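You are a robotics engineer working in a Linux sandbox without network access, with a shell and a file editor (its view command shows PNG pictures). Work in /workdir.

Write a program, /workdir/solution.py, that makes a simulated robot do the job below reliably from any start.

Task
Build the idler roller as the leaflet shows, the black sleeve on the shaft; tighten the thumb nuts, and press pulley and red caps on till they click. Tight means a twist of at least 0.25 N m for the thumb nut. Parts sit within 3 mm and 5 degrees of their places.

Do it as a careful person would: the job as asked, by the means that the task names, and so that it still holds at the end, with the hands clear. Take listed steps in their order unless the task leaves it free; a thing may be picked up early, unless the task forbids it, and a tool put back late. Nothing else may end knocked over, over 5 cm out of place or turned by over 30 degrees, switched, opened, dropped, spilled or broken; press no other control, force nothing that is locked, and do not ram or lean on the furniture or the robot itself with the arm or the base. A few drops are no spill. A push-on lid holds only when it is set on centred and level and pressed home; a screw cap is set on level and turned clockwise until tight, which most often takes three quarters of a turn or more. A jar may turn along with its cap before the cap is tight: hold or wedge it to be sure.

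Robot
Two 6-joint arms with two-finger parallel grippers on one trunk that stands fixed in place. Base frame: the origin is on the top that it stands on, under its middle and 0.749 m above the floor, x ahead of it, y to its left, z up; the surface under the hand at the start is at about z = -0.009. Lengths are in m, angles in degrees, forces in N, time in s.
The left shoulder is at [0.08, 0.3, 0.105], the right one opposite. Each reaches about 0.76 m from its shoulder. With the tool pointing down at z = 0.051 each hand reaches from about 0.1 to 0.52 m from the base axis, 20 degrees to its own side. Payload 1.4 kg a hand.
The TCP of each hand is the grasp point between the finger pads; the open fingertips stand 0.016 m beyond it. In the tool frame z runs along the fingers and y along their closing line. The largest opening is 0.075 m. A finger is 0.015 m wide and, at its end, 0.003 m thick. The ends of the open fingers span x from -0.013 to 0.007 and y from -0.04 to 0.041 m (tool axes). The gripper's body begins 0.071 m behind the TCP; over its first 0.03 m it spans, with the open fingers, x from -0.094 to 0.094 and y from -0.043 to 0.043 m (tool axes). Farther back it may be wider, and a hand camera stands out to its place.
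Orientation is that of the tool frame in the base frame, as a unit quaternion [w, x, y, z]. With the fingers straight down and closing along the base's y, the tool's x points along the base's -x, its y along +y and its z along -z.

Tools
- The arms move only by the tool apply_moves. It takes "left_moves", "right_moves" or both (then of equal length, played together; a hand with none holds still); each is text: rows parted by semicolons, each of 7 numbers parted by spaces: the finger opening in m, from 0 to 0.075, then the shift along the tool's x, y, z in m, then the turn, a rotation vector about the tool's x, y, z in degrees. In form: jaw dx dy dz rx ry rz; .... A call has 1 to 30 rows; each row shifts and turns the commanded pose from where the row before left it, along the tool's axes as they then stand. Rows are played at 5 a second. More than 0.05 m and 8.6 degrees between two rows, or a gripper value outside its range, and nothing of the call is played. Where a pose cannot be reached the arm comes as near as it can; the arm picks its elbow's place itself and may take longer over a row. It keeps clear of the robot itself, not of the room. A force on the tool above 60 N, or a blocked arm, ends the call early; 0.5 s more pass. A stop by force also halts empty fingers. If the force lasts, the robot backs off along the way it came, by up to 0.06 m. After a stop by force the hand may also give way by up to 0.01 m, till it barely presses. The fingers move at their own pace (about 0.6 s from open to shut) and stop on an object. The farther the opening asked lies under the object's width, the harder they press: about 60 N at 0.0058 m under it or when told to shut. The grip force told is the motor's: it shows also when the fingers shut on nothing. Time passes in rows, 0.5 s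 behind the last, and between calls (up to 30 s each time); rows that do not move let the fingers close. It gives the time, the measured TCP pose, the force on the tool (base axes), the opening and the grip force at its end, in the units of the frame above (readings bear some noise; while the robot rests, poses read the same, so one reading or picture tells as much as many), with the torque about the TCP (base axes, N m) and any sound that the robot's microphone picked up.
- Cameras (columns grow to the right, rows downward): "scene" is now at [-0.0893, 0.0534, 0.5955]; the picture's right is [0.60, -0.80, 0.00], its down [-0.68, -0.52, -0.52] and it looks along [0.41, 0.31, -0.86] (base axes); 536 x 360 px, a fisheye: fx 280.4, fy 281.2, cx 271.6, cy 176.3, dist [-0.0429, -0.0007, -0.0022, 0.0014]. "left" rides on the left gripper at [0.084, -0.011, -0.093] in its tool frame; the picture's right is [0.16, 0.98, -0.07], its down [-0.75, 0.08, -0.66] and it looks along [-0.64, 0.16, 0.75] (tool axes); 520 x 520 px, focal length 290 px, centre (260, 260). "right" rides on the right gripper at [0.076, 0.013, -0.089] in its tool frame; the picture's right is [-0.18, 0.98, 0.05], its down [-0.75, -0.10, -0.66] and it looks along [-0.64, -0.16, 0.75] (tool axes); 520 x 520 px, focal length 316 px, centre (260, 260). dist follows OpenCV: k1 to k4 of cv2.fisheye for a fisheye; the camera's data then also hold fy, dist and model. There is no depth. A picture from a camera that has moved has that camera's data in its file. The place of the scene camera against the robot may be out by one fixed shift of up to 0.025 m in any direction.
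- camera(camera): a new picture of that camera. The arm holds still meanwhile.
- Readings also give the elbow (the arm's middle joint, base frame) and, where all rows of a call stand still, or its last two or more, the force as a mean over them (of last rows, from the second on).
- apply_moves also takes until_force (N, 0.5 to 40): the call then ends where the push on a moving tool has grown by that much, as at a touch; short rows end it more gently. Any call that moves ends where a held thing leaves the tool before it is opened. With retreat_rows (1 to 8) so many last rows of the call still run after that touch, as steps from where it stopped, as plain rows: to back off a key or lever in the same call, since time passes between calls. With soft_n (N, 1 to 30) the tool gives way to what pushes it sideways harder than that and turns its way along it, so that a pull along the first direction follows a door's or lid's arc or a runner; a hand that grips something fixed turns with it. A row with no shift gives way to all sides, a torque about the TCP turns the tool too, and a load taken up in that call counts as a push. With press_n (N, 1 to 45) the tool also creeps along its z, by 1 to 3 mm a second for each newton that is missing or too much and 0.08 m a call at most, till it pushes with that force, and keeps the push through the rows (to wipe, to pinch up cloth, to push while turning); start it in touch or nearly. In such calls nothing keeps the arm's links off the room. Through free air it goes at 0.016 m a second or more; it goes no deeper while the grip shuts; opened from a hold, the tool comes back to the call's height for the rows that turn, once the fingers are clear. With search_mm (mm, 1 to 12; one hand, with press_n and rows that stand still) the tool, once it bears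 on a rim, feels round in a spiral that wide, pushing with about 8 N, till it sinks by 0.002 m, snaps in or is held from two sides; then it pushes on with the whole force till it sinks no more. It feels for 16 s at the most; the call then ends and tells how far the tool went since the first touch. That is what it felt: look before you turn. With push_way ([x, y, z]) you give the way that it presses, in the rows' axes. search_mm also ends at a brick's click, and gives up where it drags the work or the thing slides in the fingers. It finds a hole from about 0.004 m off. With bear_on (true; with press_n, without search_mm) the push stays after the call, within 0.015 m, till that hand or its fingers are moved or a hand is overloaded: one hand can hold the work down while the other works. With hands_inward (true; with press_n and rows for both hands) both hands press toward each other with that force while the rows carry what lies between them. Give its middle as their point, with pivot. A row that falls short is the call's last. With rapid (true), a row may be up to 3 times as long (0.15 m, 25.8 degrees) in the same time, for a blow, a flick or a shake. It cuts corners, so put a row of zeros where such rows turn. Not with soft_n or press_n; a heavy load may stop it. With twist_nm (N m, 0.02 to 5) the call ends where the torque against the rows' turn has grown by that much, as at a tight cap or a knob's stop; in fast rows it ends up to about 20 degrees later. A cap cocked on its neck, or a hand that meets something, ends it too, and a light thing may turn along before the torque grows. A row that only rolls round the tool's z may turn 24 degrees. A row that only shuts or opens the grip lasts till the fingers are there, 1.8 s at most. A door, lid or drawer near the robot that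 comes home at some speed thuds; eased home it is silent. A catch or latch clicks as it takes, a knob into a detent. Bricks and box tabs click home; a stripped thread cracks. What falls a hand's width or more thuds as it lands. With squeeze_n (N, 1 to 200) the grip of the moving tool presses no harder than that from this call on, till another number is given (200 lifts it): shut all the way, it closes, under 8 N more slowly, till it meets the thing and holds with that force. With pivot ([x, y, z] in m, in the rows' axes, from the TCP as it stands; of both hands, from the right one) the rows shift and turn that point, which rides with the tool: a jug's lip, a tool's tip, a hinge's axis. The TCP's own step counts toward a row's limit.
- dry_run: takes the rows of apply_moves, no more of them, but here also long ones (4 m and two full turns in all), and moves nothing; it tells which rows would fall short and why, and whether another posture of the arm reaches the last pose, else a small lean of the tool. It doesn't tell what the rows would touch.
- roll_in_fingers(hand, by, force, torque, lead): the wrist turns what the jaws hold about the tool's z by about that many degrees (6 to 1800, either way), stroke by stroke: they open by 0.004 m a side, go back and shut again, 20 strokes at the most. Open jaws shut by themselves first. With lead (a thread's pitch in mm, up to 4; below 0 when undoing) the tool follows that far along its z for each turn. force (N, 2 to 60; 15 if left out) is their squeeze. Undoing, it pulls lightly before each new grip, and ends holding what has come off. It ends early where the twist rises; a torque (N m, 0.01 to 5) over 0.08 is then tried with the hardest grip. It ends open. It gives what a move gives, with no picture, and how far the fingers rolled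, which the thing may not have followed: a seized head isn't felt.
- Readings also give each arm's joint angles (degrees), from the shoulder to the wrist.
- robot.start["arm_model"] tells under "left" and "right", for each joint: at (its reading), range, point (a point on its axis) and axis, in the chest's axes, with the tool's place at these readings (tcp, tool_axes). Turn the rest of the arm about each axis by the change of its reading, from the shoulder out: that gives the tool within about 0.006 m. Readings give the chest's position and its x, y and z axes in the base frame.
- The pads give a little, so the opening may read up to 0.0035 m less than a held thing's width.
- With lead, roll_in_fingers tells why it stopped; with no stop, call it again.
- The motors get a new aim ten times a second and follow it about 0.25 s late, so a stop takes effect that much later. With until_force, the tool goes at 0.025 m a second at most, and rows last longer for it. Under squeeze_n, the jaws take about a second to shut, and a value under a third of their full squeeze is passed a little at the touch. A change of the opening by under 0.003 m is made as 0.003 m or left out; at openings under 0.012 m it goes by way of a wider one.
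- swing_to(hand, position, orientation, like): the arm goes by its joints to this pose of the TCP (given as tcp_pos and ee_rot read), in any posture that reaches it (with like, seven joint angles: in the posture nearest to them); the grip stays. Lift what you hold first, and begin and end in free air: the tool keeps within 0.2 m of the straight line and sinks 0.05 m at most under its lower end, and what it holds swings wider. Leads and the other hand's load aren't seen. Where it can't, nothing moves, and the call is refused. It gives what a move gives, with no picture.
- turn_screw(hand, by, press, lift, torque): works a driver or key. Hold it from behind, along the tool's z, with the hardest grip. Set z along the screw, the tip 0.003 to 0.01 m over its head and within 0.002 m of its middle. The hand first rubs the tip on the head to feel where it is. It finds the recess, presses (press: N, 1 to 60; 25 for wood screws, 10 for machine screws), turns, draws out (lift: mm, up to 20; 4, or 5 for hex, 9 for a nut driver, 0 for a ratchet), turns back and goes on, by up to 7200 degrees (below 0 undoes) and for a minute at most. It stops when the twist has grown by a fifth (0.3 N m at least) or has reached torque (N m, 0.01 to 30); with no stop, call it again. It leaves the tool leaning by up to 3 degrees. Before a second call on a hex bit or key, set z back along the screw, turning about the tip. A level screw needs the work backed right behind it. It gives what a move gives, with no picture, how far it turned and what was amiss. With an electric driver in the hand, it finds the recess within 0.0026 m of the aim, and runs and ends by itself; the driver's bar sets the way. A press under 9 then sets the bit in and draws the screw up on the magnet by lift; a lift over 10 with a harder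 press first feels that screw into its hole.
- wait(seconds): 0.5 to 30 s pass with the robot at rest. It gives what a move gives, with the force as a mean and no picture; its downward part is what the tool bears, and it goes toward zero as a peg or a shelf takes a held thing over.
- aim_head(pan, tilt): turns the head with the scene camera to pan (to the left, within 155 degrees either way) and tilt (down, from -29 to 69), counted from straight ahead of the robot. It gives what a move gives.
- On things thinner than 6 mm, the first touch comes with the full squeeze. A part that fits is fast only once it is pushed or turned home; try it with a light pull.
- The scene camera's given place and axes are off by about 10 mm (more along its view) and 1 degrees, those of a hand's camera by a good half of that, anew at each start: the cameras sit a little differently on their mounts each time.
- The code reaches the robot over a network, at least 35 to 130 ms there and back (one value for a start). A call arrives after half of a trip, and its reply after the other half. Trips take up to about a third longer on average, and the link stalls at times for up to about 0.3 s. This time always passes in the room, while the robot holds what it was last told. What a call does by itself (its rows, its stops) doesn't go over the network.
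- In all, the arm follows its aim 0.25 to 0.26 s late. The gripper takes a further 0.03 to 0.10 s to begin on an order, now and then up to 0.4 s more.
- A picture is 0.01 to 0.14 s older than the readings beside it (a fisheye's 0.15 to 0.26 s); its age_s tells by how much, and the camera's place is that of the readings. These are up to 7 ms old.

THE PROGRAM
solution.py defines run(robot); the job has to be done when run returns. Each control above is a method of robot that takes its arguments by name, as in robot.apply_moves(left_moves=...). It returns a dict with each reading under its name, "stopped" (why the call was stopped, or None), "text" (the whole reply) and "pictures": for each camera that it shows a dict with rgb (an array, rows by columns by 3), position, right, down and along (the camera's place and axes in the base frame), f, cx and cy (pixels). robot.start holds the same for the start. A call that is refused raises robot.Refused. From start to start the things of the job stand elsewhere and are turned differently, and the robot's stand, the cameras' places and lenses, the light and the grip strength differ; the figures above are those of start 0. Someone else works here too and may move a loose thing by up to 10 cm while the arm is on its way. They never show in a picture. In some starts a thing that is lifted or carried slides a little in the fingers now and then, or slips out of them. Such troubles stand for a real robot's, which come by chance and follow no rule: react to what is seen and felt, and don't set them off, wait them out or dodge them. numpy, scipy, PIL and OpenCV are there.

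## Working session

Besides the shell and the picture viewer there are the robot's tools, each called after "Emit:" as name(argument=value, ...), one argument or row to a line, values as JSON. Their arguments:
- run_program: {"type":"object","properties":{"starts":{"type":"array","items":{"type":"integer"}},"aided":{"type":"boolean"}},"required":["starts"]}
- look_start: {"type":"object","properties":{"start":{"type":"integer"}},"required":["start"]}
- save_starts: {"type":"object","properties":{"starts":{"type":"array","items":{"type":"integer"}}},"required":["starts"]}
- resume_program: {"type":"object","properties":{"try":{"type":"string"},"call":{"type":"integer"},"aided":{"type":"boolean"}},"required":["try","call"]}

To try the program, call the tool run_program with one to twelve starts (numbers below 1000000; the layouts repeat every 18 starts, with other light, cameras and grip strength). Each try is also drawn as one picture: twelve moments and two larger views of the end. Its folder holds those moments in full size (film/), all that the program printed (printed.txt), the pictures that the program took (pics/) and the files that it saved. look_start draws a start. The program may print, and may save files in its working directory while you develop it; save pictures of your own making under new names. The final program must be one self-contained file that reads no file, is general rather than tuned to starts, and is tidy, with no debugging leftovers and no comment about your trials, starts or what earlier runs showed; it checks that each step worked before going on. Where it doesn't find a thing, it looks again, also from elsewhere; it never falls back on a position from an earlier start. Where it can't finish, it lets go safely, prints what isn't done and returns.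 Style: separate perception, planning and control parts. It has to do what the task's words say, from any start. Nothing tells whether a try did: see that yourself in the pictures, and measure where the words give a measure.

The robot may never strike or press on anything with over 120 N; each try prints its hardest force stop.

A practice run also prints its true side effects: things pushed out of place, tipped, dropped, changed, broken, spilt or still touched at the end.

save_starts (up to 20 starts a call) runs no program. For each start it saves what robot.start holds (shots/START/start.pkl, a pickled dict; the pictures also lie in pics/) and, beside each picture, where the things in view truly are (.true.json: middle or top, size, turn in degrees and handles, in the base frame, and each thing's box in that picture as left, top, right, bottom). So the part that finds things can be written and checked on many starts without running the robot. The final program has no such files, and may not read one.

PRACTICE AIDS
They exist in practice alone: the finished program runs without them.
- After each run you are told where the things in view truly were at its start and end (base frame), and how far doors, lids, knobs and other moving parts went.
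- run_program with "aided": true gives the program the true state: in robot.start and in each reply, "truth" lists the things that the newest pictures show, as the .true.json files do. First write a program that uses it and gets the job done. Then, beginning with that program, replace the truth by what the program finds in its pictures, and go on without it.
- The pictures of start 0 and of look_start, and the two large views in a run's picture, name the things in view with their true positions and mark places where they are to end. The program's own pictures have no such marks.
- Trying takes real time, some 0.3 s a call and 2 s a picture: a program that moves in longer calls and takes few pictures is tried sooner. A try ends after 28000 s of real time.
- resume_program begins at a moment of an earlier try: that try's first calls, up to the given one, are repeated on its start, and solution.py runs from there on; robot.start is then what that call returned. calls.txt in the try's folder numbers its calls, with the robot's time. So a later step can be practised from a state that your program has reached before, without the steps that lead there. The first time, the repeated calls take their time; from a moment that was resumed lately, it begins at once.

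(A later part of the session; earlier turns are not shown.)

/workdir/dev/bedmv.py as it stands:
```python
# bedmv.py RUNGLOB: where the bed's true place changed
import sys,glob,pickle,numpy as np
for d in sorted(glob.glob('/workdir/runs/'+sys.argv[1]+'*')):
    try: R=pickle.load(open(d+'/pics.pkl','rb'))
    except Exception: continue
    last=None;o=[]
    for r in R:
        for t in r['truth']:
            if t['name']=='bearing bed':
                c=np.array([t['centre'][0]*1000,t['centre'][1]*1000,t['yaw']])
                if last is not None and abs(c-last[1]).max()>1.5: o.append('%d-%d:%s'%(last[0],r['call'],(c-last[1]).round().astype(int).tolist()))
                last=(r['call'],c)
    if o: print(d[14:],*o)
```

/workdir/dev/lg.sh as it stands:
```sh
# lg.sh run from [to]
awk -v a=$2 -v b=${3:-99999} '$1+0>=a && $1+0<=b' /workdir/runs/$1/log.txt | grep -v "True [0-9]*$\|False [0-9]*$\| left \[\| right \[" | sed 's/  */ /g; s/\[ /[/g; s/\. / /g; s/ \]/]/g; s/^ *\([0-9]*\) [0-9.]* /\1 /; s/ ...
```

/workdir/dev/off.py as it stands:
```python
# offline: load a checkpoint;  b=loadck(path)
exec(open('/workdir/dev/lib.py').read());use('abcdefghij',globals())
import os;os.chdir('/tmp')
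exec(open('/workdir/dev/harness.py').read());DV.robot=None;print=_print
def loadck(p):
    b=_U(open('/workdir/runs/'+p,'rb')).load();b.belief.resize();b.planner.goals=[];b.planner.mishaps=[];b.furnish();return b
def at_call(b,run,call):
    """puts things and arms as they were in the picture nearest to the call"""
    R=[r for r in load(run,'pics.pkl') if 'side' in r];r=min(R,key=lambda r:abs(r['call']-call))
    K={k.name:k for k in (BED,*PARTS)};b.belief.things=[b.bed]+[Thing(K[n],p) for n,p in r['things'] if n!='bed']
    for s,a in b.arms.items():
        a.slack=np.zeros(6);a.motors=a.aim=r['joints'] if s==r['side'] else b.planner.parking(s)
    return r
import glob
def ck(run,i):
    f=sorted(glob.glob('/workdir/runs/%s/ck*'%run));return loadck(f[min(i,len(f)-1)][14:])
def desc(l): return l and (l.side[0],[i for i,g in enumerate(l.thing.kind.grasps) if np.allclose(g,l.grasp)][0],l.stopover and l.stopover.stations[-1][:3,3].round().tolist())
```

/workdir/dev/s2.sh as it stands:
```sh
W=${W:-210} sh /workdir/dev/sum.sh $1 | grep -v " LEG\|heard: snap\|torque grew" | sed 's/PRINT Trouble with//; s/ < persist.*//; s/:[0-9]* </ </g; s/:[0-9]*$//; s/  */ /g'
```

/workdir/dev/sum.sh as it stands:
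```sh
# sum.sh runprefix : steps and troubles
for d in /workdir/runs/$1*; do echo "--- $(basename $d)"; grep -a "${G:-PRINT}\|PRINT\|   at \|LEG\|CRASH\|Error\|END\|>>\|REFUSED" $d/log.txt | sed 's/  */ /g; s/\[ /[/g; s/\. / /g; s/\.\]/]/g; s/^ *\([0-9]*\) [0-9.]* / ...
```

```bash
cd /workdir && W=170 sh dev/s2.sh 055 | cut -c1-170 | head -150; cat dev/harness.py | head -120
```

```text
--- 055_start72
296 setting on the pulley: the pulley is not where it was.
296 at see < set_down < fetch < thread < set_on_pulley
778 >> apply_moves {} stopped in row 5 (left hand): the held thing left the tool; the commanded pose is now the measured one
778 the near right thumb nut: stopped in row 5 (left hand): the held thing left the tool; the commanded pose is now the measured one.
778 at call < call < play < play < follow < glide < lift < take < fetch < screw_on_nut
1399 PRINT The idler roller is built.
1399 END cpu 131.29
--- 055_start73
185 LOWLEG sleeve [204 621 18] left [5] [180 120 6]
209 LOWLEG sleeve [172 123 6] right [35] None
554 >> apply_moves {} stopped in row 3 (left hand): the held thing left the tool; the commanded pose is now the measured one
554 the left bearing cap: stopped in row 3 (left hand): the held thing left the tool; the commanded pose is now the measured one.
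554 at call < call < play < play < follow < travel < bring < fetch < set_on_cap
1209 setting on the right red cap: the red cap is not where it was.
1209 at see < take < fetch < set_on_red_cap
1338 PRINT The idler roller is built.
1338 END cpu 124.11
--- 055_start75
541 LOWLEG bearing cap [357 -146 15] right [4] None
562 the left bearing cap: the fingers do not get round the bearing cap.
562 at take < fetch < set_on_cap
570 LOWLEG bearing cap [357 -146 15] left [16] None
593 the left bearing cap: the fingers do not get round the bearing cap.
593 at take < fetch < set_on_cap
599 LOWLEG bearing cap [358 -145 15] right [12] None
625 the left bearing cap: the fingers do not get round the bearing cap.
625 at take < fetch < set_on_cap
633 LOWLEG bearing cap [358 -146 15] right [4] None
657 the left bearing cap: the fingers do not get round the bearing cap.
657 at take < fetch < set_on_cap
665 LOWLEG bearing cap [358 -146 15] right [12] None
688 the left bearing cap: the fingers do not get round the bearing cap.
688 at take < fetch < set_on_cap
688 END cpu 66.0
--- 055_start76
1267 pressing the right red cap home: the red cap did not click.
1267 at expect_click < press_red_cap
1294 pressing the right red cap home: the red cap did not click.
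1294 at expect_click < press_red_cap
1321 pressing the right red cap home: the red cap did not click.
1321 at expect_click < press_red_cap
1345 pressing the right red cap home: the red cap did not click.
1345 at expect_click < press_red_cap
1369 pressing the right red cap home: the red cap did not click.
1369 at expect_click < press_red_cap
1369 END cpu 103.21
--- 055_start77
928 the far left thumb nut: the nut is not seen on its stud.
928 at screw_on_nut
1154 the near left thumb nut: the nut does not go onto its stud.
1154 at screw_on_nut
1361 pressing the right red cap home: the red cap did not click.
1361 at expect_click < press_red_cap
1389 pressing the right red cap home: the red cap did not click.
1389 at expect_click < press_red_cap
1417 pressing the right red cap home: the red cap did not click.
1417 at expect_click < press_red_cap
1447 pressing the right red cap home: the red cap did not click.
1447 at expect_click < press_red_cap
1512 >> apply_moves {} heard: thud | stopped in row 6 (left hand): the held thing left the tool; the commanded pose is now the measured one
1512 setting on the left red cap: stopped in row 6 (left hand): the held thing left the tool; the commanded pose is now the measured one.
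1512 at call < call < play < play < follow < travel < bring < fetch < set_on_red_cap
1605 PRINT The idler roller is built.
1605 END cpu 141.58
--- 055_start78
1107 >> apply_moves {} stopped in row 5 (right hand): the held thing left the tool; the commanded pose is now the measured one
1107 the near left thumb nut: stopped in row 5 (right hand): the held thing left the tool; the commanded pose is now the measured one.
1107 at call < call < play < play < follow < glide < lift < take < fetch < screw_on_nut
1445 pressing the left red cap home: the red cap did not click.
1445 at expect_click < press_red_cap
1470 pressing the left red cap home: the red cap did not click.
1470 at expect_click < press_red_cap
1495 pressing the left red cap home: the red cap did not click.
1495 at expect_click < press_red_cap
1518 pressing the left red cap home: the red cap did not click.
1518 at expect_click < press_red_cap
1544 pressing the left red cap home: the red cap did not click.
1544 at expect_click < press_red_cap
1544 END cpu 119.51
--- 055_start79
451 the left upper shell: the shell is not where it was.
451 at see < take < fetch < lay_upper_shell
527 >> apply_moves {} stopped in row 5 (right hand): the held thing left the tool; the commanded pose is now the measured one
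527 the right bearing cap: stopped in row 5 (right hand): the held thing left the tool; the commanded pose is now the measured one.
527 at call < call < play < play < follow < travel < bring < fetch < set_on_cap
568 >> apply_moves {} stopped in row 6 (right hand): the held thing left the tool; the commanded pose is now the measured one
568 the right bearing cap: stopped in row 6 (right hand): the held thing left the tool; the commanded pose is now the measured one.
568 at call < call < play < play < follow < travel < bring < fetch < set_on_cap
1514 pressing the right red cap home: the red cap did not click.
1514 at expect_click < press_red_cap
1542 pressing the right red cap home: the red cap did not click.
1542 at expect_click < press_red_cap
1566 pressing the right red cap home: the red cap did not click.
1566 at expect_click < press_red_cap
1590 pressing the right red cap home: the red cap did not click.
1590 at expect_click < press_red_cap
1615 pressing the right red cap home: the red cap did not click.
1615 at expect_click < press_red_cap
1615 END cpu 127.43
--- 055_start81
138 the left lower shell: the shell is not where it was.
138 at see < set_down < fetch < lay_lower_shell
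195 LOWLEG shaft [626 341 10] left [15] None
216 the shaft: the fingers do not get round the shaft.
216 at take < fetch < lay_shaft
231 LOWLEG shaft [628 341 10] left [7] None
248 the shaft: the shaft is not where it was.
248 at see < take < fetch < lay_shaft
272 LOWLEG shaft [625 341 11] left [14] None
336 the sleeve: the sleeve is not where it was.
336 at see < set_down < fetch < thread < slide_on_sleeve
443 the sleeve: the sleeve does not go onto the shaft.
443 at thread < slide_on_sleeve
460 the sleeve: the sleeve is not where it was.
460 at see < set_down < free_hands
851 the left bearing cap: the bearing cap is not where it was.
851 at see < take < fetch < set_on_cap
1371 >> apply_moves {} stopped in row 6 (left hand): the held thing left the tool; the commanded pose is now the measured one
1371 the near left thumb nut: stopped in row 6 (left hand): the held thing left the tool; the commanded pose is now the measured one.
1371 at call < call < play < play < follow < travel < bring < fetch < screw_on_nut
1484 the near left thumb nut: the thumb nut is not where it was.
1484 at see < take < fetch < screw_on_nut
1526 the near left thumb nut: the thumb nut is not where it was.
1526 at see < take < fetch < screw_on_nut
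1814 pressing the right red cap home: the red cap did not click.
1814 at expect_click < press_red_cap
1839 pressing the right red cap home: the red cap did not click.
1839 at expect_click < press_red_cap
1864 pressing the right red cap home: the red cap did not click.
1864 at expect_click < press_red_cap
1890 pressing the right red cap home: the red cap did not click.
1890 at expect_click < press_red_cap
1916 pressing the right red cap home: the red cap did not click.
1916 at expect_click < press_red_cap
1916 END cpu 235.13
--- 055_start83
163 >> apply_moves {} stopped in row 5 (right hand): the held thing left the tool; the commanded pose is now the measured one
163 the left lower shell: stopped in row 5 (right hand): the held thing left the tool; the commanded pose is now the measured one.
163 at call < call < play < play < follow < glide < lift < take < fetch < lay_lower_shell
1180 PRINT The idler roller is built.
1180 END cpu 95.47
--- 055_start85
394 the right upper shell: the shell is not where it was.
394 at see < take < fetch < lay_upper_shell
1407 PRINT The idler roller is built.
1407 END cpu 112.84
--- 055_start88
114 the left lower shell: the shell is not where it was.
114 at see < take < fetch < lay_lower_shell
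# ---- development harness ----
import pickle,time,traceback,base64,zlib,os
np.set_printoptions(precision=2,suppress=True,linewidth=200)
NAMES={'bearing shell':SHELL,'idler shaft':SHAFT,'roller sleeve':SLEEVE,'belt pulley':PULLEY,'bearing cap':CAP,'thumb nut':NUT,'nipple cap':RED_CAP,'bearing bed':BED}
class DV: calls=0;clock=0;truth=[];pics=[];f=None;n=0;bench=None;t0=time.process_time();last=None
def log(*a):
    if DV.f is None: DV.f=open('log.txt','w')
    print('%4d %6.1f'%(DV.calls,DV.clock),*[round(float(x),2) if isinstance(x,(float,np.floating)) else x for x in a],file=DV.f,flush=True)
class Proxy:
    def __init__(s,r): s.r=r;s.start=r.start;s.Refused=r.Refused
    def __getattr__(s,n):
        def f(**k):
            DV.calls+=1
            try: r=getattr(s.r,n)(**k)
            except s.Refused as e: log('REFUSED',n,str(e)[:300]);raise
            DV.clock=r.get('clock',DV.clock)
            if n=='camera': DV.truth=r.get('truth') or [];DV.n+=1
            else: DV.last=r
            x=[l for l in r['text'].split('\n') if l.strip() and 'joints allow' not in l and not l.startswith(('left_','right_','clock','chest','head pan'))] if n!='camera' or 'heard' in r['text'] else []
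            if x or r.get('stopped'): log('  >>',n,{a:b for a,b in k.items() if 'moves' not in a and a not in('position','orientation')},' | '.join(x)[:600])
            return r
        return f
def truth_of(thing):
    c=[t for t in DV.truth if NAMES.get(t['name']) is thing.kind]
    if c:
        t=min(c,key=lambda t:norm(np.array(t['centre'])*1000-thing.middle))
        if norm(np.array(t['centre'])*1000-thing.middle)<60: return t
def wrap(cls,name,after=None,before=None):
    f=getattr(cls,name)
    def g(*a,**k):
        if before: before(*a,**k)
        r=f(*a,**k)
        if after: after(r,*a,**k)
        return r
    setattr(cls,name,g)
def rec(picture):
    if not hasattr(picture,'rec'):
        picture.rec=dict(n=DV.n,call=DV.calls,focal=picture.focal,centre=picture.centre+.5,white=picture.white,fits=[],truth=DV.truth,jpg=cv2.imencode('.jpg',picture.rgb,[1,96,cv2.IMWRITE_JPEG_SAMPLING_FACTOR,cv2.IMWRITE_JPEG_SAMPLING_FACTOR_444])[1].tobytes() if picture.size[0]!=520 else None);DV.pics.append(picture.rec)
    return picture.rec
def _pic(p,s,arm): rec(p).update(side=arm.side,camera=p.camera,tool=arm.tool,width=arm.width,joints=arm.joints,scale=s.belief.scale,table=s.belief.table,things=[(t.kind.name,t.pose) for t in s.belief.things])
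wrap(Eyes,'picture',_pic)
_refine=refine
def refine(*a,**k):
    DV.fit=_refine(*a,**k);return DV.fit
def _match(r,s,picture,thing,doubt,*a,**k):
    f=r or DV.fit;d=difference(f.pose,thing.pose)
    rec(picture)['fits'].append(dict(kind=thing.kind.name,prior=inv(picture.camera)@thing.pose,pose=inv(picture.camera)@f.pose,camera=picture.camera,doubt=doubt,ok=bool(r),support=f.support))
    log('    p%d'%DV.n,thing.kind.name,'ok' if r else 'NOT SEEN','s%.2f v%.2f'%(f.support,f.shown),d.round(1),'m%.0f'%(d@np.linalg.solve(doubt,d)))
wrap(Eyes,'match',_match)
def _settle(r,s,goal,tol,carried=np.eye(4),**k): log('   settle',r,DV.calls-DV.c0,(s.misfit(goal,tol,carried)[0]*tol).round(1))
wrap(Arm,'settle',_settle,lambda *a,**k:setattr(DV,'c0',DV.calls))
wrap(Bench,'calibrate_camera',lambda r,s,arm:log('mount',arm.side,r,s.eyes.mounts[arm.side][:3,3],s.eyes.whites[arm.side]))
def state(b):
    B=b.belief;log('scale',B.scale*100,'table',B.table)
    for s in SIDES: log(s,B.values[s,'offsets'],difference(B.values[s,'base'],pose(arm_base(s))),difference(B.values[s,'hand'],np.eye(4)))
    for t in B.things: log('  ',t.kind.name,t.middle.round(1),t.pose[:3,2],t.pose[2,1],t.place is not None)
class _P(pickle.Pickler):
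    def persistent_id(s,o):
        if isinstance(o,Proxy): return 'robot'
        if isinstance(o,Kind): return 'k'+o.name
        if isinstance(o,type) and globals().get(o.__name__) is o and o.__name__!='Rotation': return 'c'+o.__name__
        if isinstance(o,Outline): return 'none'
class _U(pickle.Unpickler):
    def persistent_load(s,i): return DV.robot if i=='robot' else None if i=='none' else globals()[i[1:]] if i[0]=='c' else [k for k in NAMES.values() if k.name==i[1:]][0]
def checkpoint(b,name):
    f=b.planner.furniture;b.planner.furniture=[];_P(open('ck%04d.pkl'%DV.calls,'wb')).dump(b);b.planner.furniture=f;log('== CHECKPOINT',name,'cpu',time.process_time()-DV.t0)
def restore(robot):
    import io
    b=_U(io.BytesIO(zlib.decompress(base64.b64decode(CK)))).load();b.belief.resize();b.planner.goals=[];b.planner.mishaps=[];b.furnish();DV.calls=CK_CALL;return b
def bedrel(t):
    u=[x for x in DV.truth if x['name']=='bearing bed']
    if u: DV.bedt=u[0]
    u=getattr(DV,'bedt',None)
    if u: return (rot(Z*-(u['yaw']%180-180))@(np.array(t['centre'])-[*u['centre'][:2],u['foot_top_z'][0]])*1000).round(1)
def tr(b,thing):
    t=truth_of(thing)
    if t: log('  TRUTH',thing.kind.name,bedrel(t),t['yaw'],t['tilt'],'belief',apply(inv(b.bed.pose),thing.middle).round(1))
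def onbed():
    return ' '.join('%s%s/%s'%(t['name'].split()[-1][:3],bedrel(t),t['tilt']) for t in DV.truth if t['name'] in NAMES and t['name']!='bearing bed' and bedrel(t) is not None and abs(bedrel(t)[0])<110 and abs(bedrel(t)[1])<50)
class Stop(Exception): pass
_print=print
def print(*a,**k):
    if 'file' in k: return _print(*a,**k)
    log('PRINT',*a)
    if 'Trouble' in a[0]: log('   at',' < '.join('%s:%d'%(f.name,f.lineno) for f in traceback.extract_tb(__import__('sys').exc_info()[2])[::-1] if f.name!='g'))
_persist=Job.persist
def persist(b,name,step):
    names=[n for n,_ in b.steps()];i=names.index(name) if name in names else 99
    if i<getattr(b,'dev_done',0): return True
    if i>=globals().get('STOP',999): raise Stop
    log('== STEP',i,name);r=_persist(b,name,step);log('== RESULT',i,r,onbed(),'bed',getattr(DV,'bedt',{}).get('centre'),getattr(DV,'bedt',{}).get('yaw'))
    if i==0: state(b)
    if r and i<99: b.dev_done=i+1;checkpoint(b,name)
    if not r and globals().get('QUIT'): raise Stop
    return r
Job.persist=persist
_run=run;_Job=Job
def run(robot):
    global Job
    DV.robot=robot=Proxy(robot);b=None
    try:
        b=DV.bench=restore(robot) if 'CK' in globals() else Job(robot)
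        def once(robot):
            global Job
            Job=_Job;return b
        if 'main' in globals(): main(b)
        Job=once;_run(robot)
    except Stop: pass
    except Exception: log('CRASH',traceback.format_exc()[-1500:]);_print(traceback.format_exc()[-80:])
    log('END cpu',time.process_time()-DV.t0);pickle.dump(DV.pics,open('pics.pkl','wb'));pickle.dump(DV.moves,open('moves.pkl','wb'))
def _n0(s,step,**k): DV.nj=s.joints;DV.na=s.aim-s.motors
def verbose(): wrap(Arm,'nudge',lambda r,s,step,**k:log('      nudge',step.round(2),'got',(s.joints-DV.nj).round(2),'lead',DV.na.round(1),(s.aim-s.motors).round(1)),_n0)
def forces(): return [np.round(DV.last[s+'_force']) for s in SIDES]
wrap(Planner,'first_leg',lambda r,s,*a:r and log(' LEG' if len(a)<4 else ' LOWLEG',r.thing.kind.name,r.thing.middle.round(),r.side,[i for i,g in enumerate(r.thing.kind.grasps) if np.allclose(g,r.grasp)],r.stopover and r.stopover.stations[-1][:3,3].round()))
wrap(Hands,'grip',lambda r,s,arm,thing,grasp,width:log('  grip',arm.width,width,difference(r,inv(grasp)).round(1)))
wrap(Hands,'align',lambda r,s,arm,thing,*a:tr(s,thing))
wrap(Hands,'measure',lambda r,s,arm,thing,*a,**k:(log('  measure',r,thing.kind.name,thing.place[:3,3].round(1)),tr(s,thing)))
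wrap(Hands,'lower',lambda r,s,arm,carried,place,*a:log('  lower',r,difference(s.place_of(arm,carried),place).round(1)))
wrap(Link,'ramp',lambda r,s,aims,**k:log('    ramp',*[(a.side[0],apply(inv(a.belief.bed.pose)@a.tool,FINGERTIPS).round(1).tolist()) for a in aims],*forces()))
wrap(Eyes,'better_pose',lambda r,s,p,t,f:r is not None and log(' BETTER',t.kind.name,f and f.support,difference(r,t.pose).round()))
```

```bash
cd /workdir && W=150 sh dev/lg.sh 055_start81 190 340 | cut -c1-150 | grep -v "ramp" | head -130
```

```text
195 INSPECT shaft [626 341 10.] [-0.56 -0.83 0] 0.65 True
198 shaft s0.66 v1.00 [4.2 2.5 0 -0.2 -0.1 0.6] m1
199 shaft s0.64 v1.00 [0.2 0.3 -0.4 -0.2 -0.1 -0.1] m0
201 shaft s0.75 v0.91 [-0.9 -0.6 -0.8 0.2 0.1 0.3] m3
201 settle True 0 [-1 1.5 -0.2 -0.1 -0.3 -0.1]
203 shaft s0.74 v0.92 [-0.1 -0.4 -0.8 -0.2 0 -0.1] m2
206 settle False 3 [3.2 9.9 13.2 -1.7 -0.6 0.2]
211 settle False 3 [2 9.4 11.4 -1.3 -0.2 -0.2]
216 settle False 3 [2 9.5 10.6 -1.1 -0.5 -0.4]
216 PRINT Trouble with the shaft: the fingers do not get round the shaft.
216 at take:2324 < fetch:2376 < lay_shaft:2604 < persist:2542
222 bed s0.71 v0.90 [0.5 0.1 1 -0.1 -0.1 -0.1] m1
222 FOUND_AT shaft False
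231 INSPECT shaft [628 341 10.] [-0.56 -0.83 0] 0.65 True
234 shaft s0.42 v0.82 [4.6 -1.1 -4.3 0 0.1 -1.5] m1
235 shaft s0.44 v0.83 [0.7 -1.9 -3.4 0 0 -0.1] m2
237 shaft s0.40 v0.77 [0.5 -1.7 -4.5 0.5 1.2 0.2] m4
245 settle False 8 [0.3 2.2 0.1 0.1 0.2 2.4]
247 shaft NOT SEEN s0.36 v1.00 [1.5 -1.8 -1.2 0.1 0 -0.1] m4
248 shaft NOT SEEN s0.37 v1.00 [2.3 -1.8 -2.5 -0.3 -0.5 -0.9] m1
248 PRINT Trouble with the shaft: the shaft is not where it was.
248 at see:2253 < take:2315 < fetch:2376 < lay_shaft:2604 < persist:2542
254 bed s0.72 v0.93 [1 0.5 1.2 0 -0.2 -0.2] m3
257 bed s0.66 v0.72 [0.5 -0.8 0.2 -0.3 0.2 0.1] m5
257 shaft NOT SEEN s0.13 v0.77 [-0.8 -2.5 -1.8 -3.8 2.1 -2.6] m3
257 measure False shaft [-18.6 0 32.5]
260 bed s0.69 v0.86 [-0.3 0.9 -0.1 0.1 -0 0.1] m1
260 shaft NOT SEEN s0.22 v0.83 [3.4 -4.3 -6.8 -6.9 3.8 -3.5] m5
260 measure False shaft [-18.6 0 32.5]
260 FOUND_AT shaft False
263 pulley s0.88 v0.88 [0.4 -1.8 0.1 0.1 -0.1 -0.1] m2
263 sleeve s0.81 v1.00 [0.6 -0.3 -0.7 1.8 2.4 0.2] m3
263 shell s0.77 v1.00 [0.2 -0.5 0.4 0.1 0.2 0.1] m2
272 INSPECT shaft [625 341 11.] [-0.55 -0.84 -0] 0.62 True
275 shaft s0.77 v1.00 [1.2 -1.3 1.6 -0.1 0.2 -0.2] m0
276 shaft s0.79 v1.00 [-0.7 -0.9 1.1 -0.1 0.1 -0] m0
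278 shaft s0.82 v1.00 [-1.1 -0.6 0.6 -0 0.3 0.2] m2
278 settle True 0 [-1.5 1.7 -0.1 -0.1 -0 -0]
280 shaft s0.80 v0.85 [-0.4 -1 0.6 -0 0.1 0.1] m1
283 settle False 3 [-0.6 -1.7 0.2 -0.2 -0.9 -0]
288 settle False 3 [-0.9 -1.3 -0.4 -1 -0.5 0.3]
293 settle False 3 [-0.4 -0.7 -0.4 -1.4 -0.2 0.6]
295 grip 12.6 13.01 [0.7 0 0.6 0 0 0]
297 shaft s0.74 v0.68 [-0.3 -0.8 -0.2 0.1 -0.1 -0.1] m1
297 shaft s0.75 v0.68 [-0.3 -0.8 -0.2 0 -0 -0.1] m0
300 bed s0.61 v0.56 [2 1.8 0.4 0 0 0] m3
300 shaft s0.58 v0.68 [0.4 0.1 -0.4 0.3 -0.2 0] m17
300 shaft s0.77 v0.69 [-0.3 -0.7 -1.7 -0.3 0.2 0.2] m1
302 bed s0.65 v0.62 [-0.3 -1.4 0.5 0.2 0.1 -0.1] m12
302 shaft s0.75 v0.68 [0 0 -0 0 -0 -0.] m0
302 shaft s0.75 v0.68 [0.1 0.1 -0.1 0.1 -0 -0.1] m0
304 settle True 2 [-0.6 -0.3 -0.3 -0 -0.2 -0.3]
305 bed s0.68 v0.56 [-0.1 -0.1 -0.3 0.3 0.4 0.1] m11
305 shaft s0.76 v0.69 [-0 0 -0 -0 0 0.] m0
305 shaft s0.76 v0.69 [-0 0.1 -0.1 -0 0 0] m0
305 TRUTH shaft [-20.2 1.4 44] 150.0 91 belief [-18.6 2 44.1]
307 lower True [1.3 0.8 1.3 -0.2 -0.2 -0.2]
311 bed s0.69 v0.59 [0.3 0.3 0.7 0.1 0.1 0.2] m3
311 shaft s0.80 v0.87 [-0.6 -1.1 1.3 -0.6 0.3 -0.1] m0
311 measure True shaft [-18.4 -0.2 32.8]
311 TRUTH shaft [-18.4 0.1 33] 151.0 90 belief [-18.4 -0.2 32.8]
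311 == RESULT 3 True she[52.8 -0.4 26]/0 she[-52.8 0.4 26]/0 sha[-18.4 0.1 33]/90 bed [0.38, 0.138, 0.02] -119.0
311 == CHECKPOINT the shaft cpu 44.13
311 == STEP 4 the sleeve
314 sleeve s0.82 v1.00 [0.8 -2.6 -0.4 -2.8 -3.7 0.5] m2
315 sleeve s0.81 v1.00 [0 -0 0 -1.4 -1.8 -0.1] m0
317 sleeve s0.76 v0.98 [-1 2.2 1.2 -3.2 -4.5 0.3] m24
319 settle True 2 [0.6 1.5 1 -0.7 -0.4 0.3]
321 sleeve s0.74 v1.00 [-1.1 -0.5 -0.4 -3.1 -3.9 0.2] m3
321 settle True 0 [-0.3 0.2 -1.1 0.1 0.2 -0.4]
322 grip 21.5 22.3 [-0.2 0 -1.4 0 0 0]
324 sleeve s0.74 v0.79 [0 -0.4 -0 -0.6 0.4 0.1] m1
324 sleeve s0.74 v0.79 [-0.1 -0.5 0 -0.6 0.4 0.1] m0
328 sleeve s0.70 v0.79 [0 -0.1 -0.1 -0 -0 -0] m0
328 sleeve s0.70 v0.79 [0.1 -0.2 -0.1 -0.1 0 -0] m0
330 settle True 1 [-1.3 0.8 -0.1 -0.3 0.2 0.8]
335 sleeve NOT SEEN s0.31 v1.00 [-2.6 -0.3 0.6 -0.2 0.1 -0.3] m2
336 sleeve NOT SEEN s0.47 v1.00 [17.5 1.2 0.5 -0.2 -0.6 3.5] m8
336 PRINT Trouble with the sleeve: the sleeve is not where it was.
336 at see:2253 < set_down:2395 < fetch:2380 < thread:2636 < slide_on_sleeve:2678 < persist:2542
```

```bash
cd /workdir && python dev/show.py 055_start81 4 390 203:-:260 237:-:260 247:-:260 336:-:260; W=150 sh dev/lg.sh 055_start81 395 462 | cut -c1-150 | head -70
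```

```text
397 settle False 6 [-0 0.9 -1 -0.5 1 -4.2]
398 bed s0.71 v0.47 [-0.5 0.5 -0.3 0 -0 0.2] m2
398 sleeve s0.62 v0.79 [-0 -0.1 0.1 0 -0 -0.1] m1
398 sleeve s0.62 v0.79 [-0.3 -0.5 0.2 -0 0 -0.3] m0
404 settle False 6 [-1.5 -0.2 0.8 0.3 0.4 -4.2]
405 bed s0.71 v0.45 [0.4 0.2 0.3 0.1 -0 -0.1] m1
405 sleeve s0.68 v0.79 [-0 -0.1 0 -0 0 -0.1] m0
405 sleeve s0.67 v0.79 [-0.4 -0.6 0.2 -0.2 0.1 -0.2] m0
409 settle True 4 [-0.5 0.1 0.5 -0.4 0 -0.5]
410 bed s0.74 v0.47 [0.3 -0.2 -0.1 -0.1 -0 0] m0
410 sleeve s0.68 v0.79 [-0.1 -0 0 -0 0 -0] m0
410 sleeve s0.67 v0.79 [-0.2 -0.3 0.1 -0.1 0 -0.1] m0
410 TRUTH sleeve [106.5 -0.4 32] 151.0 89 belief [109.1 -0.3 32.1]
411 settle True 1 [0.1 0.6 0.7 0.3 0.1 1.2]
414 settle True 3 [-0.1 0.4 -0.3 0.7 1.7 1.4]
416 settle True 2 [0 -0.8 0.3 0.6 0.7 2.8]
419 settle False 3 [4.1 -3.6 -0.3 -0.5 -0.3 2.8]
422 settle False 3 [2.3 -2.8 -1.4 -0.7 1 2.3]
423 ramp ('r', [116.3, 1.8, 22.4]) ('l', [-77.8, 7.1, 34.3]) [3 3 0.] [-2 -4 -3.]
424 ramp ('r', [116.3, 1.5, 22.3]) [3 4 1.] [-2 -5 -1.]
425 ramp ('r', [116.6, 1.4, 22.0]) [3 4 -1.] [-3 -4 -2.]
426 ramp ('r', [116.7, 1.7, 22.0]) [3 4 1.] [-2 -3 -1.]
427 ramp ('r', [116.4, 2.1, 22.4]) [2 3 -0.] [-2 -2 -3.]
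428 ramp ('r', [116.3, 2.1, 23.0]) [2 3 0.] [-1 -2 -4.]
429 ramp ('r', [116.2, 0.6, 22.7]) [3 4 -1.] [-1 -4 -2.]
430 ramp ('r', [116.4, 0.6, 22.3]) [2 4 0.] [-1 -4 -0.]
431 ramp ('r', [116.5, 0.8, 22.2]) [2 4 -0.] [-3 -4 -1.]
432 ramp ('r', [116.8, 3.8, 22.4]) [2 3 -0.] [-3 -3 -2.]
433 ramp ('r', [116.2, 2.5, 22.6]) [3 4 0.] [-1 -4 -3.]
434 ramp ('r', [116.0, 2.6, 23.0]) [4 4 0.] [-1 -3 -4.]
435 ramp ('r', [115.5, -1.5, 22.9]) [3 4 0.] [-2 -4 -3.]
436 ramp ('r', [116.0, -0.9, 22.3]) [2 4 -0.] [-2 -3 -1.]
437 ramp ('r', [116.3, 0.9, 22.4]) [2 2 -1.] [-3 -3 -1.]
438 ramp ('r', [116.4, 6.3, 22.9]) [3 2 1.] [-3 -2 -1.]
439 ramp ('r', [115.8, 0.5, 22.8]) [3 4 -1.] [-1 -4 -3.]
440 ramp ('r', [116.0, 2.1, 23.3]) [2 4 0.] [-3 -4 -3.]
441 ramp ('r', [116.0, -0.8, 23.0]) [3 4 -1.] [-1 -5 -2.]
443 PRINT Trouble with the sleeve: the sleeve does not go onto the shaft.
443 at thread:2661 < slide_on_sleeve:2678 < persist:2542
452 sleeve s0.74 v0.79 [-0 0.1 -0.1 -0.1 0 0.2] m1
452 sleeve s0.74 v0.79 [0 0.4 -0.2 -0.1 0 0.3] m0
454 settle True 1 [-0 -0.1 -0 0.2 0.3 -0.6]
459 sleeve NOT SEEN s0.12 v1.00 [-9.8 -2.4 -0.6 -0.1 -0 -1.1] m23
460 sleeve NOT SEEN s0.16 v1.00 [-13.9 -3.4 -0.3 -0 0 5.4] m5
460 PRINT Trouble with the sleeve: the sleeve is not where it was.
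460 at see:2253 < set_down:2395 < free_hands:2489 < persist:2539
```

View /workdir/v/a.png

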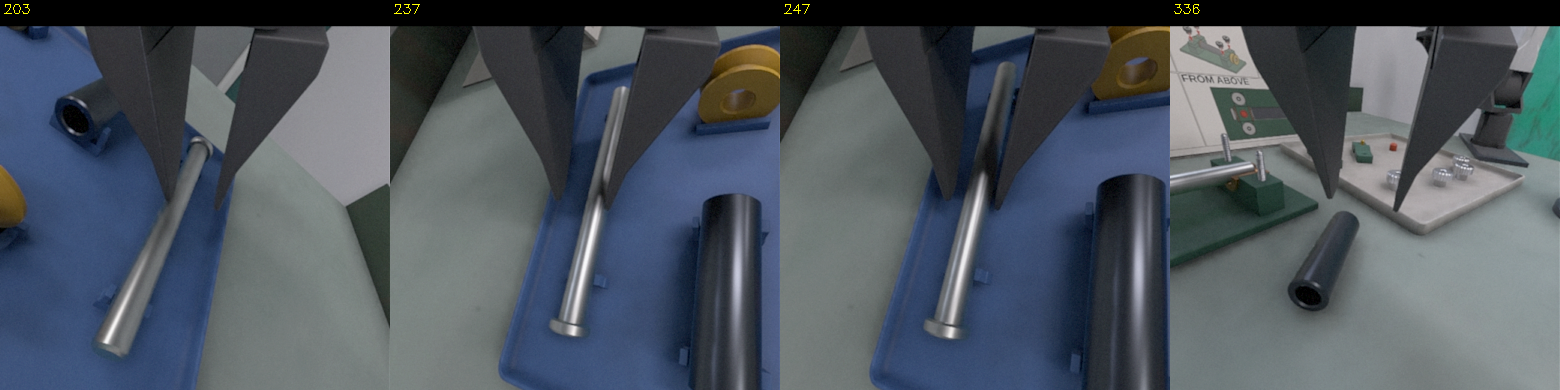

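```bash
cd /workdir && python dev/bedmv.py 055; cat runs/055_start*/log.txt | grep -E " bed (ok|NOT)" | awk '{for(i=1;i<=NF;i++) if($i ~ /^s0/) print substr($i,2,3)}' | sort | uniq -c; sed -n '/^def track/,/^def detect/p' src/d_*.py; cat /tmp/t31.py | head -40
```

```text
055_start77 791-801:[-3, -1, 1] 832-845:[6, -1, -4] 1074-1086:[1, 3, -6]
      5 0.4
     31 0.5
    199 0.6
    909 0.7
    531 0.8
     19 0.9
def track(picture, kind, prior, covariance, reach, blockers=()):
    """Finds a thing again within about reach (mm) of where it is believed to be."""
    index, _ = picture.contour(kind.shape, prior, blockers)
    if len(index) < 10:
        return Fit(prior, covariance)
    size = apply(inv(picture.camera) @ prior, kind.shape.points[index].mean(0))[2] / picture.focal
    shrink = 1 if reach < 16 * size else 2
    _, shift = slide(picture, kind, prior, int(reach / size / shrink) + 1, shrink,
                     index[::len(index) // 250 + 1])
    start = shifted(prior, picture.camera[:3, :2] @ shift * size)
    return refine(picture, kind.shape, start, prior, covariance, blockers)


# ======================================================================================
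# Perception: finding things in a picture
# ======================================================================================

def surroundings(picture, shape, frame, distance=4.0):
    """Pixels on a ring a little outside the shape's outline."""
    hull = cv2.convexHull(np.float32(picture.project(apply(frame, shape.points[::3]))))[:, 0]
    ring = np.vstack([hull, hull[:1]])
    along = np.r_[0, np.cumsum(norm(np.diff(ring, axis=0)))]
    at = np.linspace(0, along[-1], 48, endpoint=False)
    ring = np.c_[np.interp(at, along, ring[:, 0]), np.interp(at, along, ring[:, 1])]
    normals = np.array([normal for _, _, normal, _ in polygon_sides(ring)])
    ring += normals * max(3.0, distance * picture.focal / norm(frame[:3, 3] - picture.eye))
    x, y = np.clip(np.round(ring), 0, picture.size - 1).astype(int).T
    return y, x


def looks_like(picture, kind, frame, blockers=()):
    """Whether the inside of the outline has the colour of that kind of part."""
    core = apply(frame, kind.core)
    core = core[picture.shows(core, blockers)]
    return len(core) < 3 or picture.sample(picture.colour(kind.colour), core).mean() > 0.4


def supported(kind, fit, leniency):
    """Whether enough of the contour lies on edges; a nut on its side shows ridges rather than an outline."""
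    return fit.support > leniency * kind.support * (0.8 if kind is NUT and abs(fit.pose[2, 2]) < 0.7 else 1)


def plausible(picture, kind, fit, blockers=(), leniency=1.0):
    return (supported(kind, fit, leniency) and fit.shown > (0.05 if kind in (BED, SHAFT) else 0.15)
            and (kind.colour == "grey" or leniency == EXPECTED or looks_like(picture, kind, fit.pose, blockers)))


def knurled(picture, frame):
    """Whether the side of a nut's head shows its ridges."""
    facing = bearing(apply(inv(frame), picture.eye))
    side = np.array([heading(facing + aside) * 12.4 + Z * 15 for aside in np.arange(-52, 53, 7.5)])
    light = picture.sample(picture.features[..., 0], apply(frame, side * NUT.shape.scale))
    return np.median(abs(np.diff(light, 2))) > 0.12 * light.mean()


def gleams(picture, frame):
    """Whether a bright streak runs along a shaft."""
    axis, across = apply(frame, np.outer(range(-70, 71, 7), Z)), unit(np.cross(frame[:3, 2], frame[:3, 3] - picture.eye))
    light = np.array([np.median(picture.sample(picture.features[..., 0], axis + across * aside)) for aside in np.arange(-10, 10.1, 0.5)])
    flanks = np.maximum(np.minimum.accumulate(light), np.minimum.accumulate(light[::-1])[::-1])
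    return (light - flanks).max() > 0.2 * light.mean()


def stands_out(picture, kind, fit):
    """Whether the outline parts a thing from its surroundings, unlike a patch of something else."""
    frame, light = fit.pose, picture.features[..., 0]
    ring = surroundings(picture, kind.shape, frame)
    if kind.colour != "grey":
        return picture.colour(kind.colour)[ring].mean() < 0.35 or (kind is CAP and supported(kind, fit, DOUBTFUL))
    if kind is SHAFT:
        return gleams(picture, frame)
    if kind is NUT:
        face = frame @ pose(Z * NUT.shape.high[2] * (frame[2, 2] > 0))
        hole, rim = (np.median(picture.sample(light, apply(face, [heading(a) * radius for a in range(0, 360, 30)])))
                     for radius in (2, 5.3))
        return knurled(picture, frame) if abs(frame[2, 2]) < 0.7 else hole < 0.85 * max(rim, 0.7 * np.median(light[ring]))
    inside, outside = picture.sample(picture.features, apply(frame, kind.core)), np.median(picture.features[ring], 0)
    dark = np.percentile(inside[:, 0], 25) < 0.6 * np.percentile(light, 90)
    return dark and np.median(norm((inside - outside) * [1, 2, 2])) > 0.25 * outside[0]


WIDE_SEARCH = (4, 3, 2, 1.3, 0.9, 0.7)


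def detect(picture, kind, floor, rests, where=lambda point: True, blockers=(), height_doubt=5, leniency=1.0):
import re,time
exec(open('/workdir/dev/off.py').read())
src=open('/workdir/dev/show.py').read();exec(src[src.index('KN='):src.index("if __name__")])
run='054_start76';R=load(run,'pics.pkl');b=ck(run,11)
def setup(c):
    P,r=getpic(run,c,R)
    b.bed.pose=[p for n,p in r['things'] if n=='bed'][0]
    b.belief.things=[b.bed]+[Thing(KN[n],p) for n,p in r['things'] if n!='bed' and not(n=='thumb nut' and abs(p[2,2])<.7)]
    return P,r
for c in map(int,sys.argv[1:]):
    P,r=setup(c);t0=time.time()
    tr_=[(np.round(np.array(t['centre'])*1000).tolist(),t['tilt']) for t in r['truth'] if t['name']=='thumb nut' and t['tilt']>30]
    print(c,'true',tr_)
    for kind in (NUT,):
        t0=time.time();S=b.strays(P,kind)
        print('   ',kind.name,'%.1fs'%(time.time()-t0),[(s.middle.round().tolist(),"%.2f %.2f"%(s.pose[2,2],s.support)) for s in S])
        if S:
            t0=time.time();f=reconcile([(P,b.eyes.in_front_of(P,S[0]))],kind,[S[0].pose]);print('       rec %.1fs'%(time.time()-t0),round(f.support,2),f.shown,f.pose[:3,2].round(2))
```

```bash
cd /workdir && ls runs/055_start77 | head; for d in runs/055_start*; do grep -hE " bed (ok|NOT)" $d/log.txt; done | awk '{for(i=1;i<=NF;i++) if($i ~ /^s0/) print int(substr($i,2,4)*20)/20}' | sort | uniq -c; grep -E " bed (ok|NOT SEEN) s0\.[0-5]" runs/055_start*/log.txt | awk '{print $1,$2,$7,$8}' | sed 's/runs.055_start//;s/.log.txt//' | tr '\n' ';' | cut -c1-2500; sed -n '/^def getpic/,/^if __name__/p' dev/show.py
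```

```text
calls.txt
ck0080.pkl
ck0101.pkl
ck0126.pkl
ck0161.pkl
ck0272.pkl
ck0355.pkl
ck0397.pkl
ck0429.pkl
ck0461.pkl
      1 0.4
      4 0.45
      4 0.5
     27 0.55
     69 0.6
    130 0.65
    330 0.7
    579 0.75
    400 0.8
    131 0.85
     19 0.9
77: 882 s0.52 v0.38;77: 884 s0.43 v0.42;77: 891 s0.48 v0.35;77: 898 s0.47 v0.32;77: 900 s0.48 v0.32;77:1124 1763.9 v0.55 [;77:1126 1765.5 v0.44 [;77:1129 1768.2 v0.46 [-0.;77:1134 1773.4 v0.46 [-0.3;88: 289 s0.59 v0.33;88: 291 s0.58 v0.43;88: 293 s0.57 v0.39;88: 390 s0.58 v0.33;88: 741 s0.55 v0.45;88: 753 s0.58 v0.52;88: 762 s0.58 v0.53;88: 772 s0.59 v0.52;88: 783 s0.55 v0.51;88: 793 s0.59 v0.51;88: 802 s0.58 v0.51;88: 812 s0.58 v0.52;88: 829 s0.57 v0.51;88: 886 s0.58 v0.40;88: 895 s0.59 v0.41;88: 915 s0.57 v0.42;88:1014 1559.8 v0.29 [;88:1047 1632.2 v0.28 [;88:1056 1641.8 v0.27 [;88:1063 1649.5 v0.27 [;88:1070 1666.1 v0.43 [-0.2;88:1278 2071.1 v0.24 [-0.4;88:1280 2072.8 v0.21 [-0.9;88:1282 2074.3 v0.17 [-0.;88:1477 2436.6 v0.34 [;88:1479 2438.2 v0.30 [-0.2;88:1481 2439.7 v0.29 [;
def getpic(run,call,R=None):
    run=glob.glob(f'/workdir/runs/{run}')[0];R=R or pickle.load(open(run+'/pics.pkl','rb'));R=[r for r in R if 'side' in r]
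    i=min(range(len(R)),key=lambda i:abs(R[i]['call']-call));r=R[i]
    fs=[f for f in sorted(glob.glob(run+'/pics/*.png'),key=lambda f:int(f.split('/')[-1].split('_')[0])) if 'scene' not in f]
    rgb=cv2.imdecode(np.frombuffer(r['jpg'],np.uint8),1) if r.get('jpg') else cv2.imread(fs[len(fs)-len(R)+i])[:,:,::-1].copy()
    for k in KN.values(): k.resize(r['scale'])
    return Picture(rgb,r['focal'],r['centre'],r['camera'],r['white'],[(hand_shape(r['side'],round(r['width'])),r['tool'])]),r
if __name__=='__main__':
```

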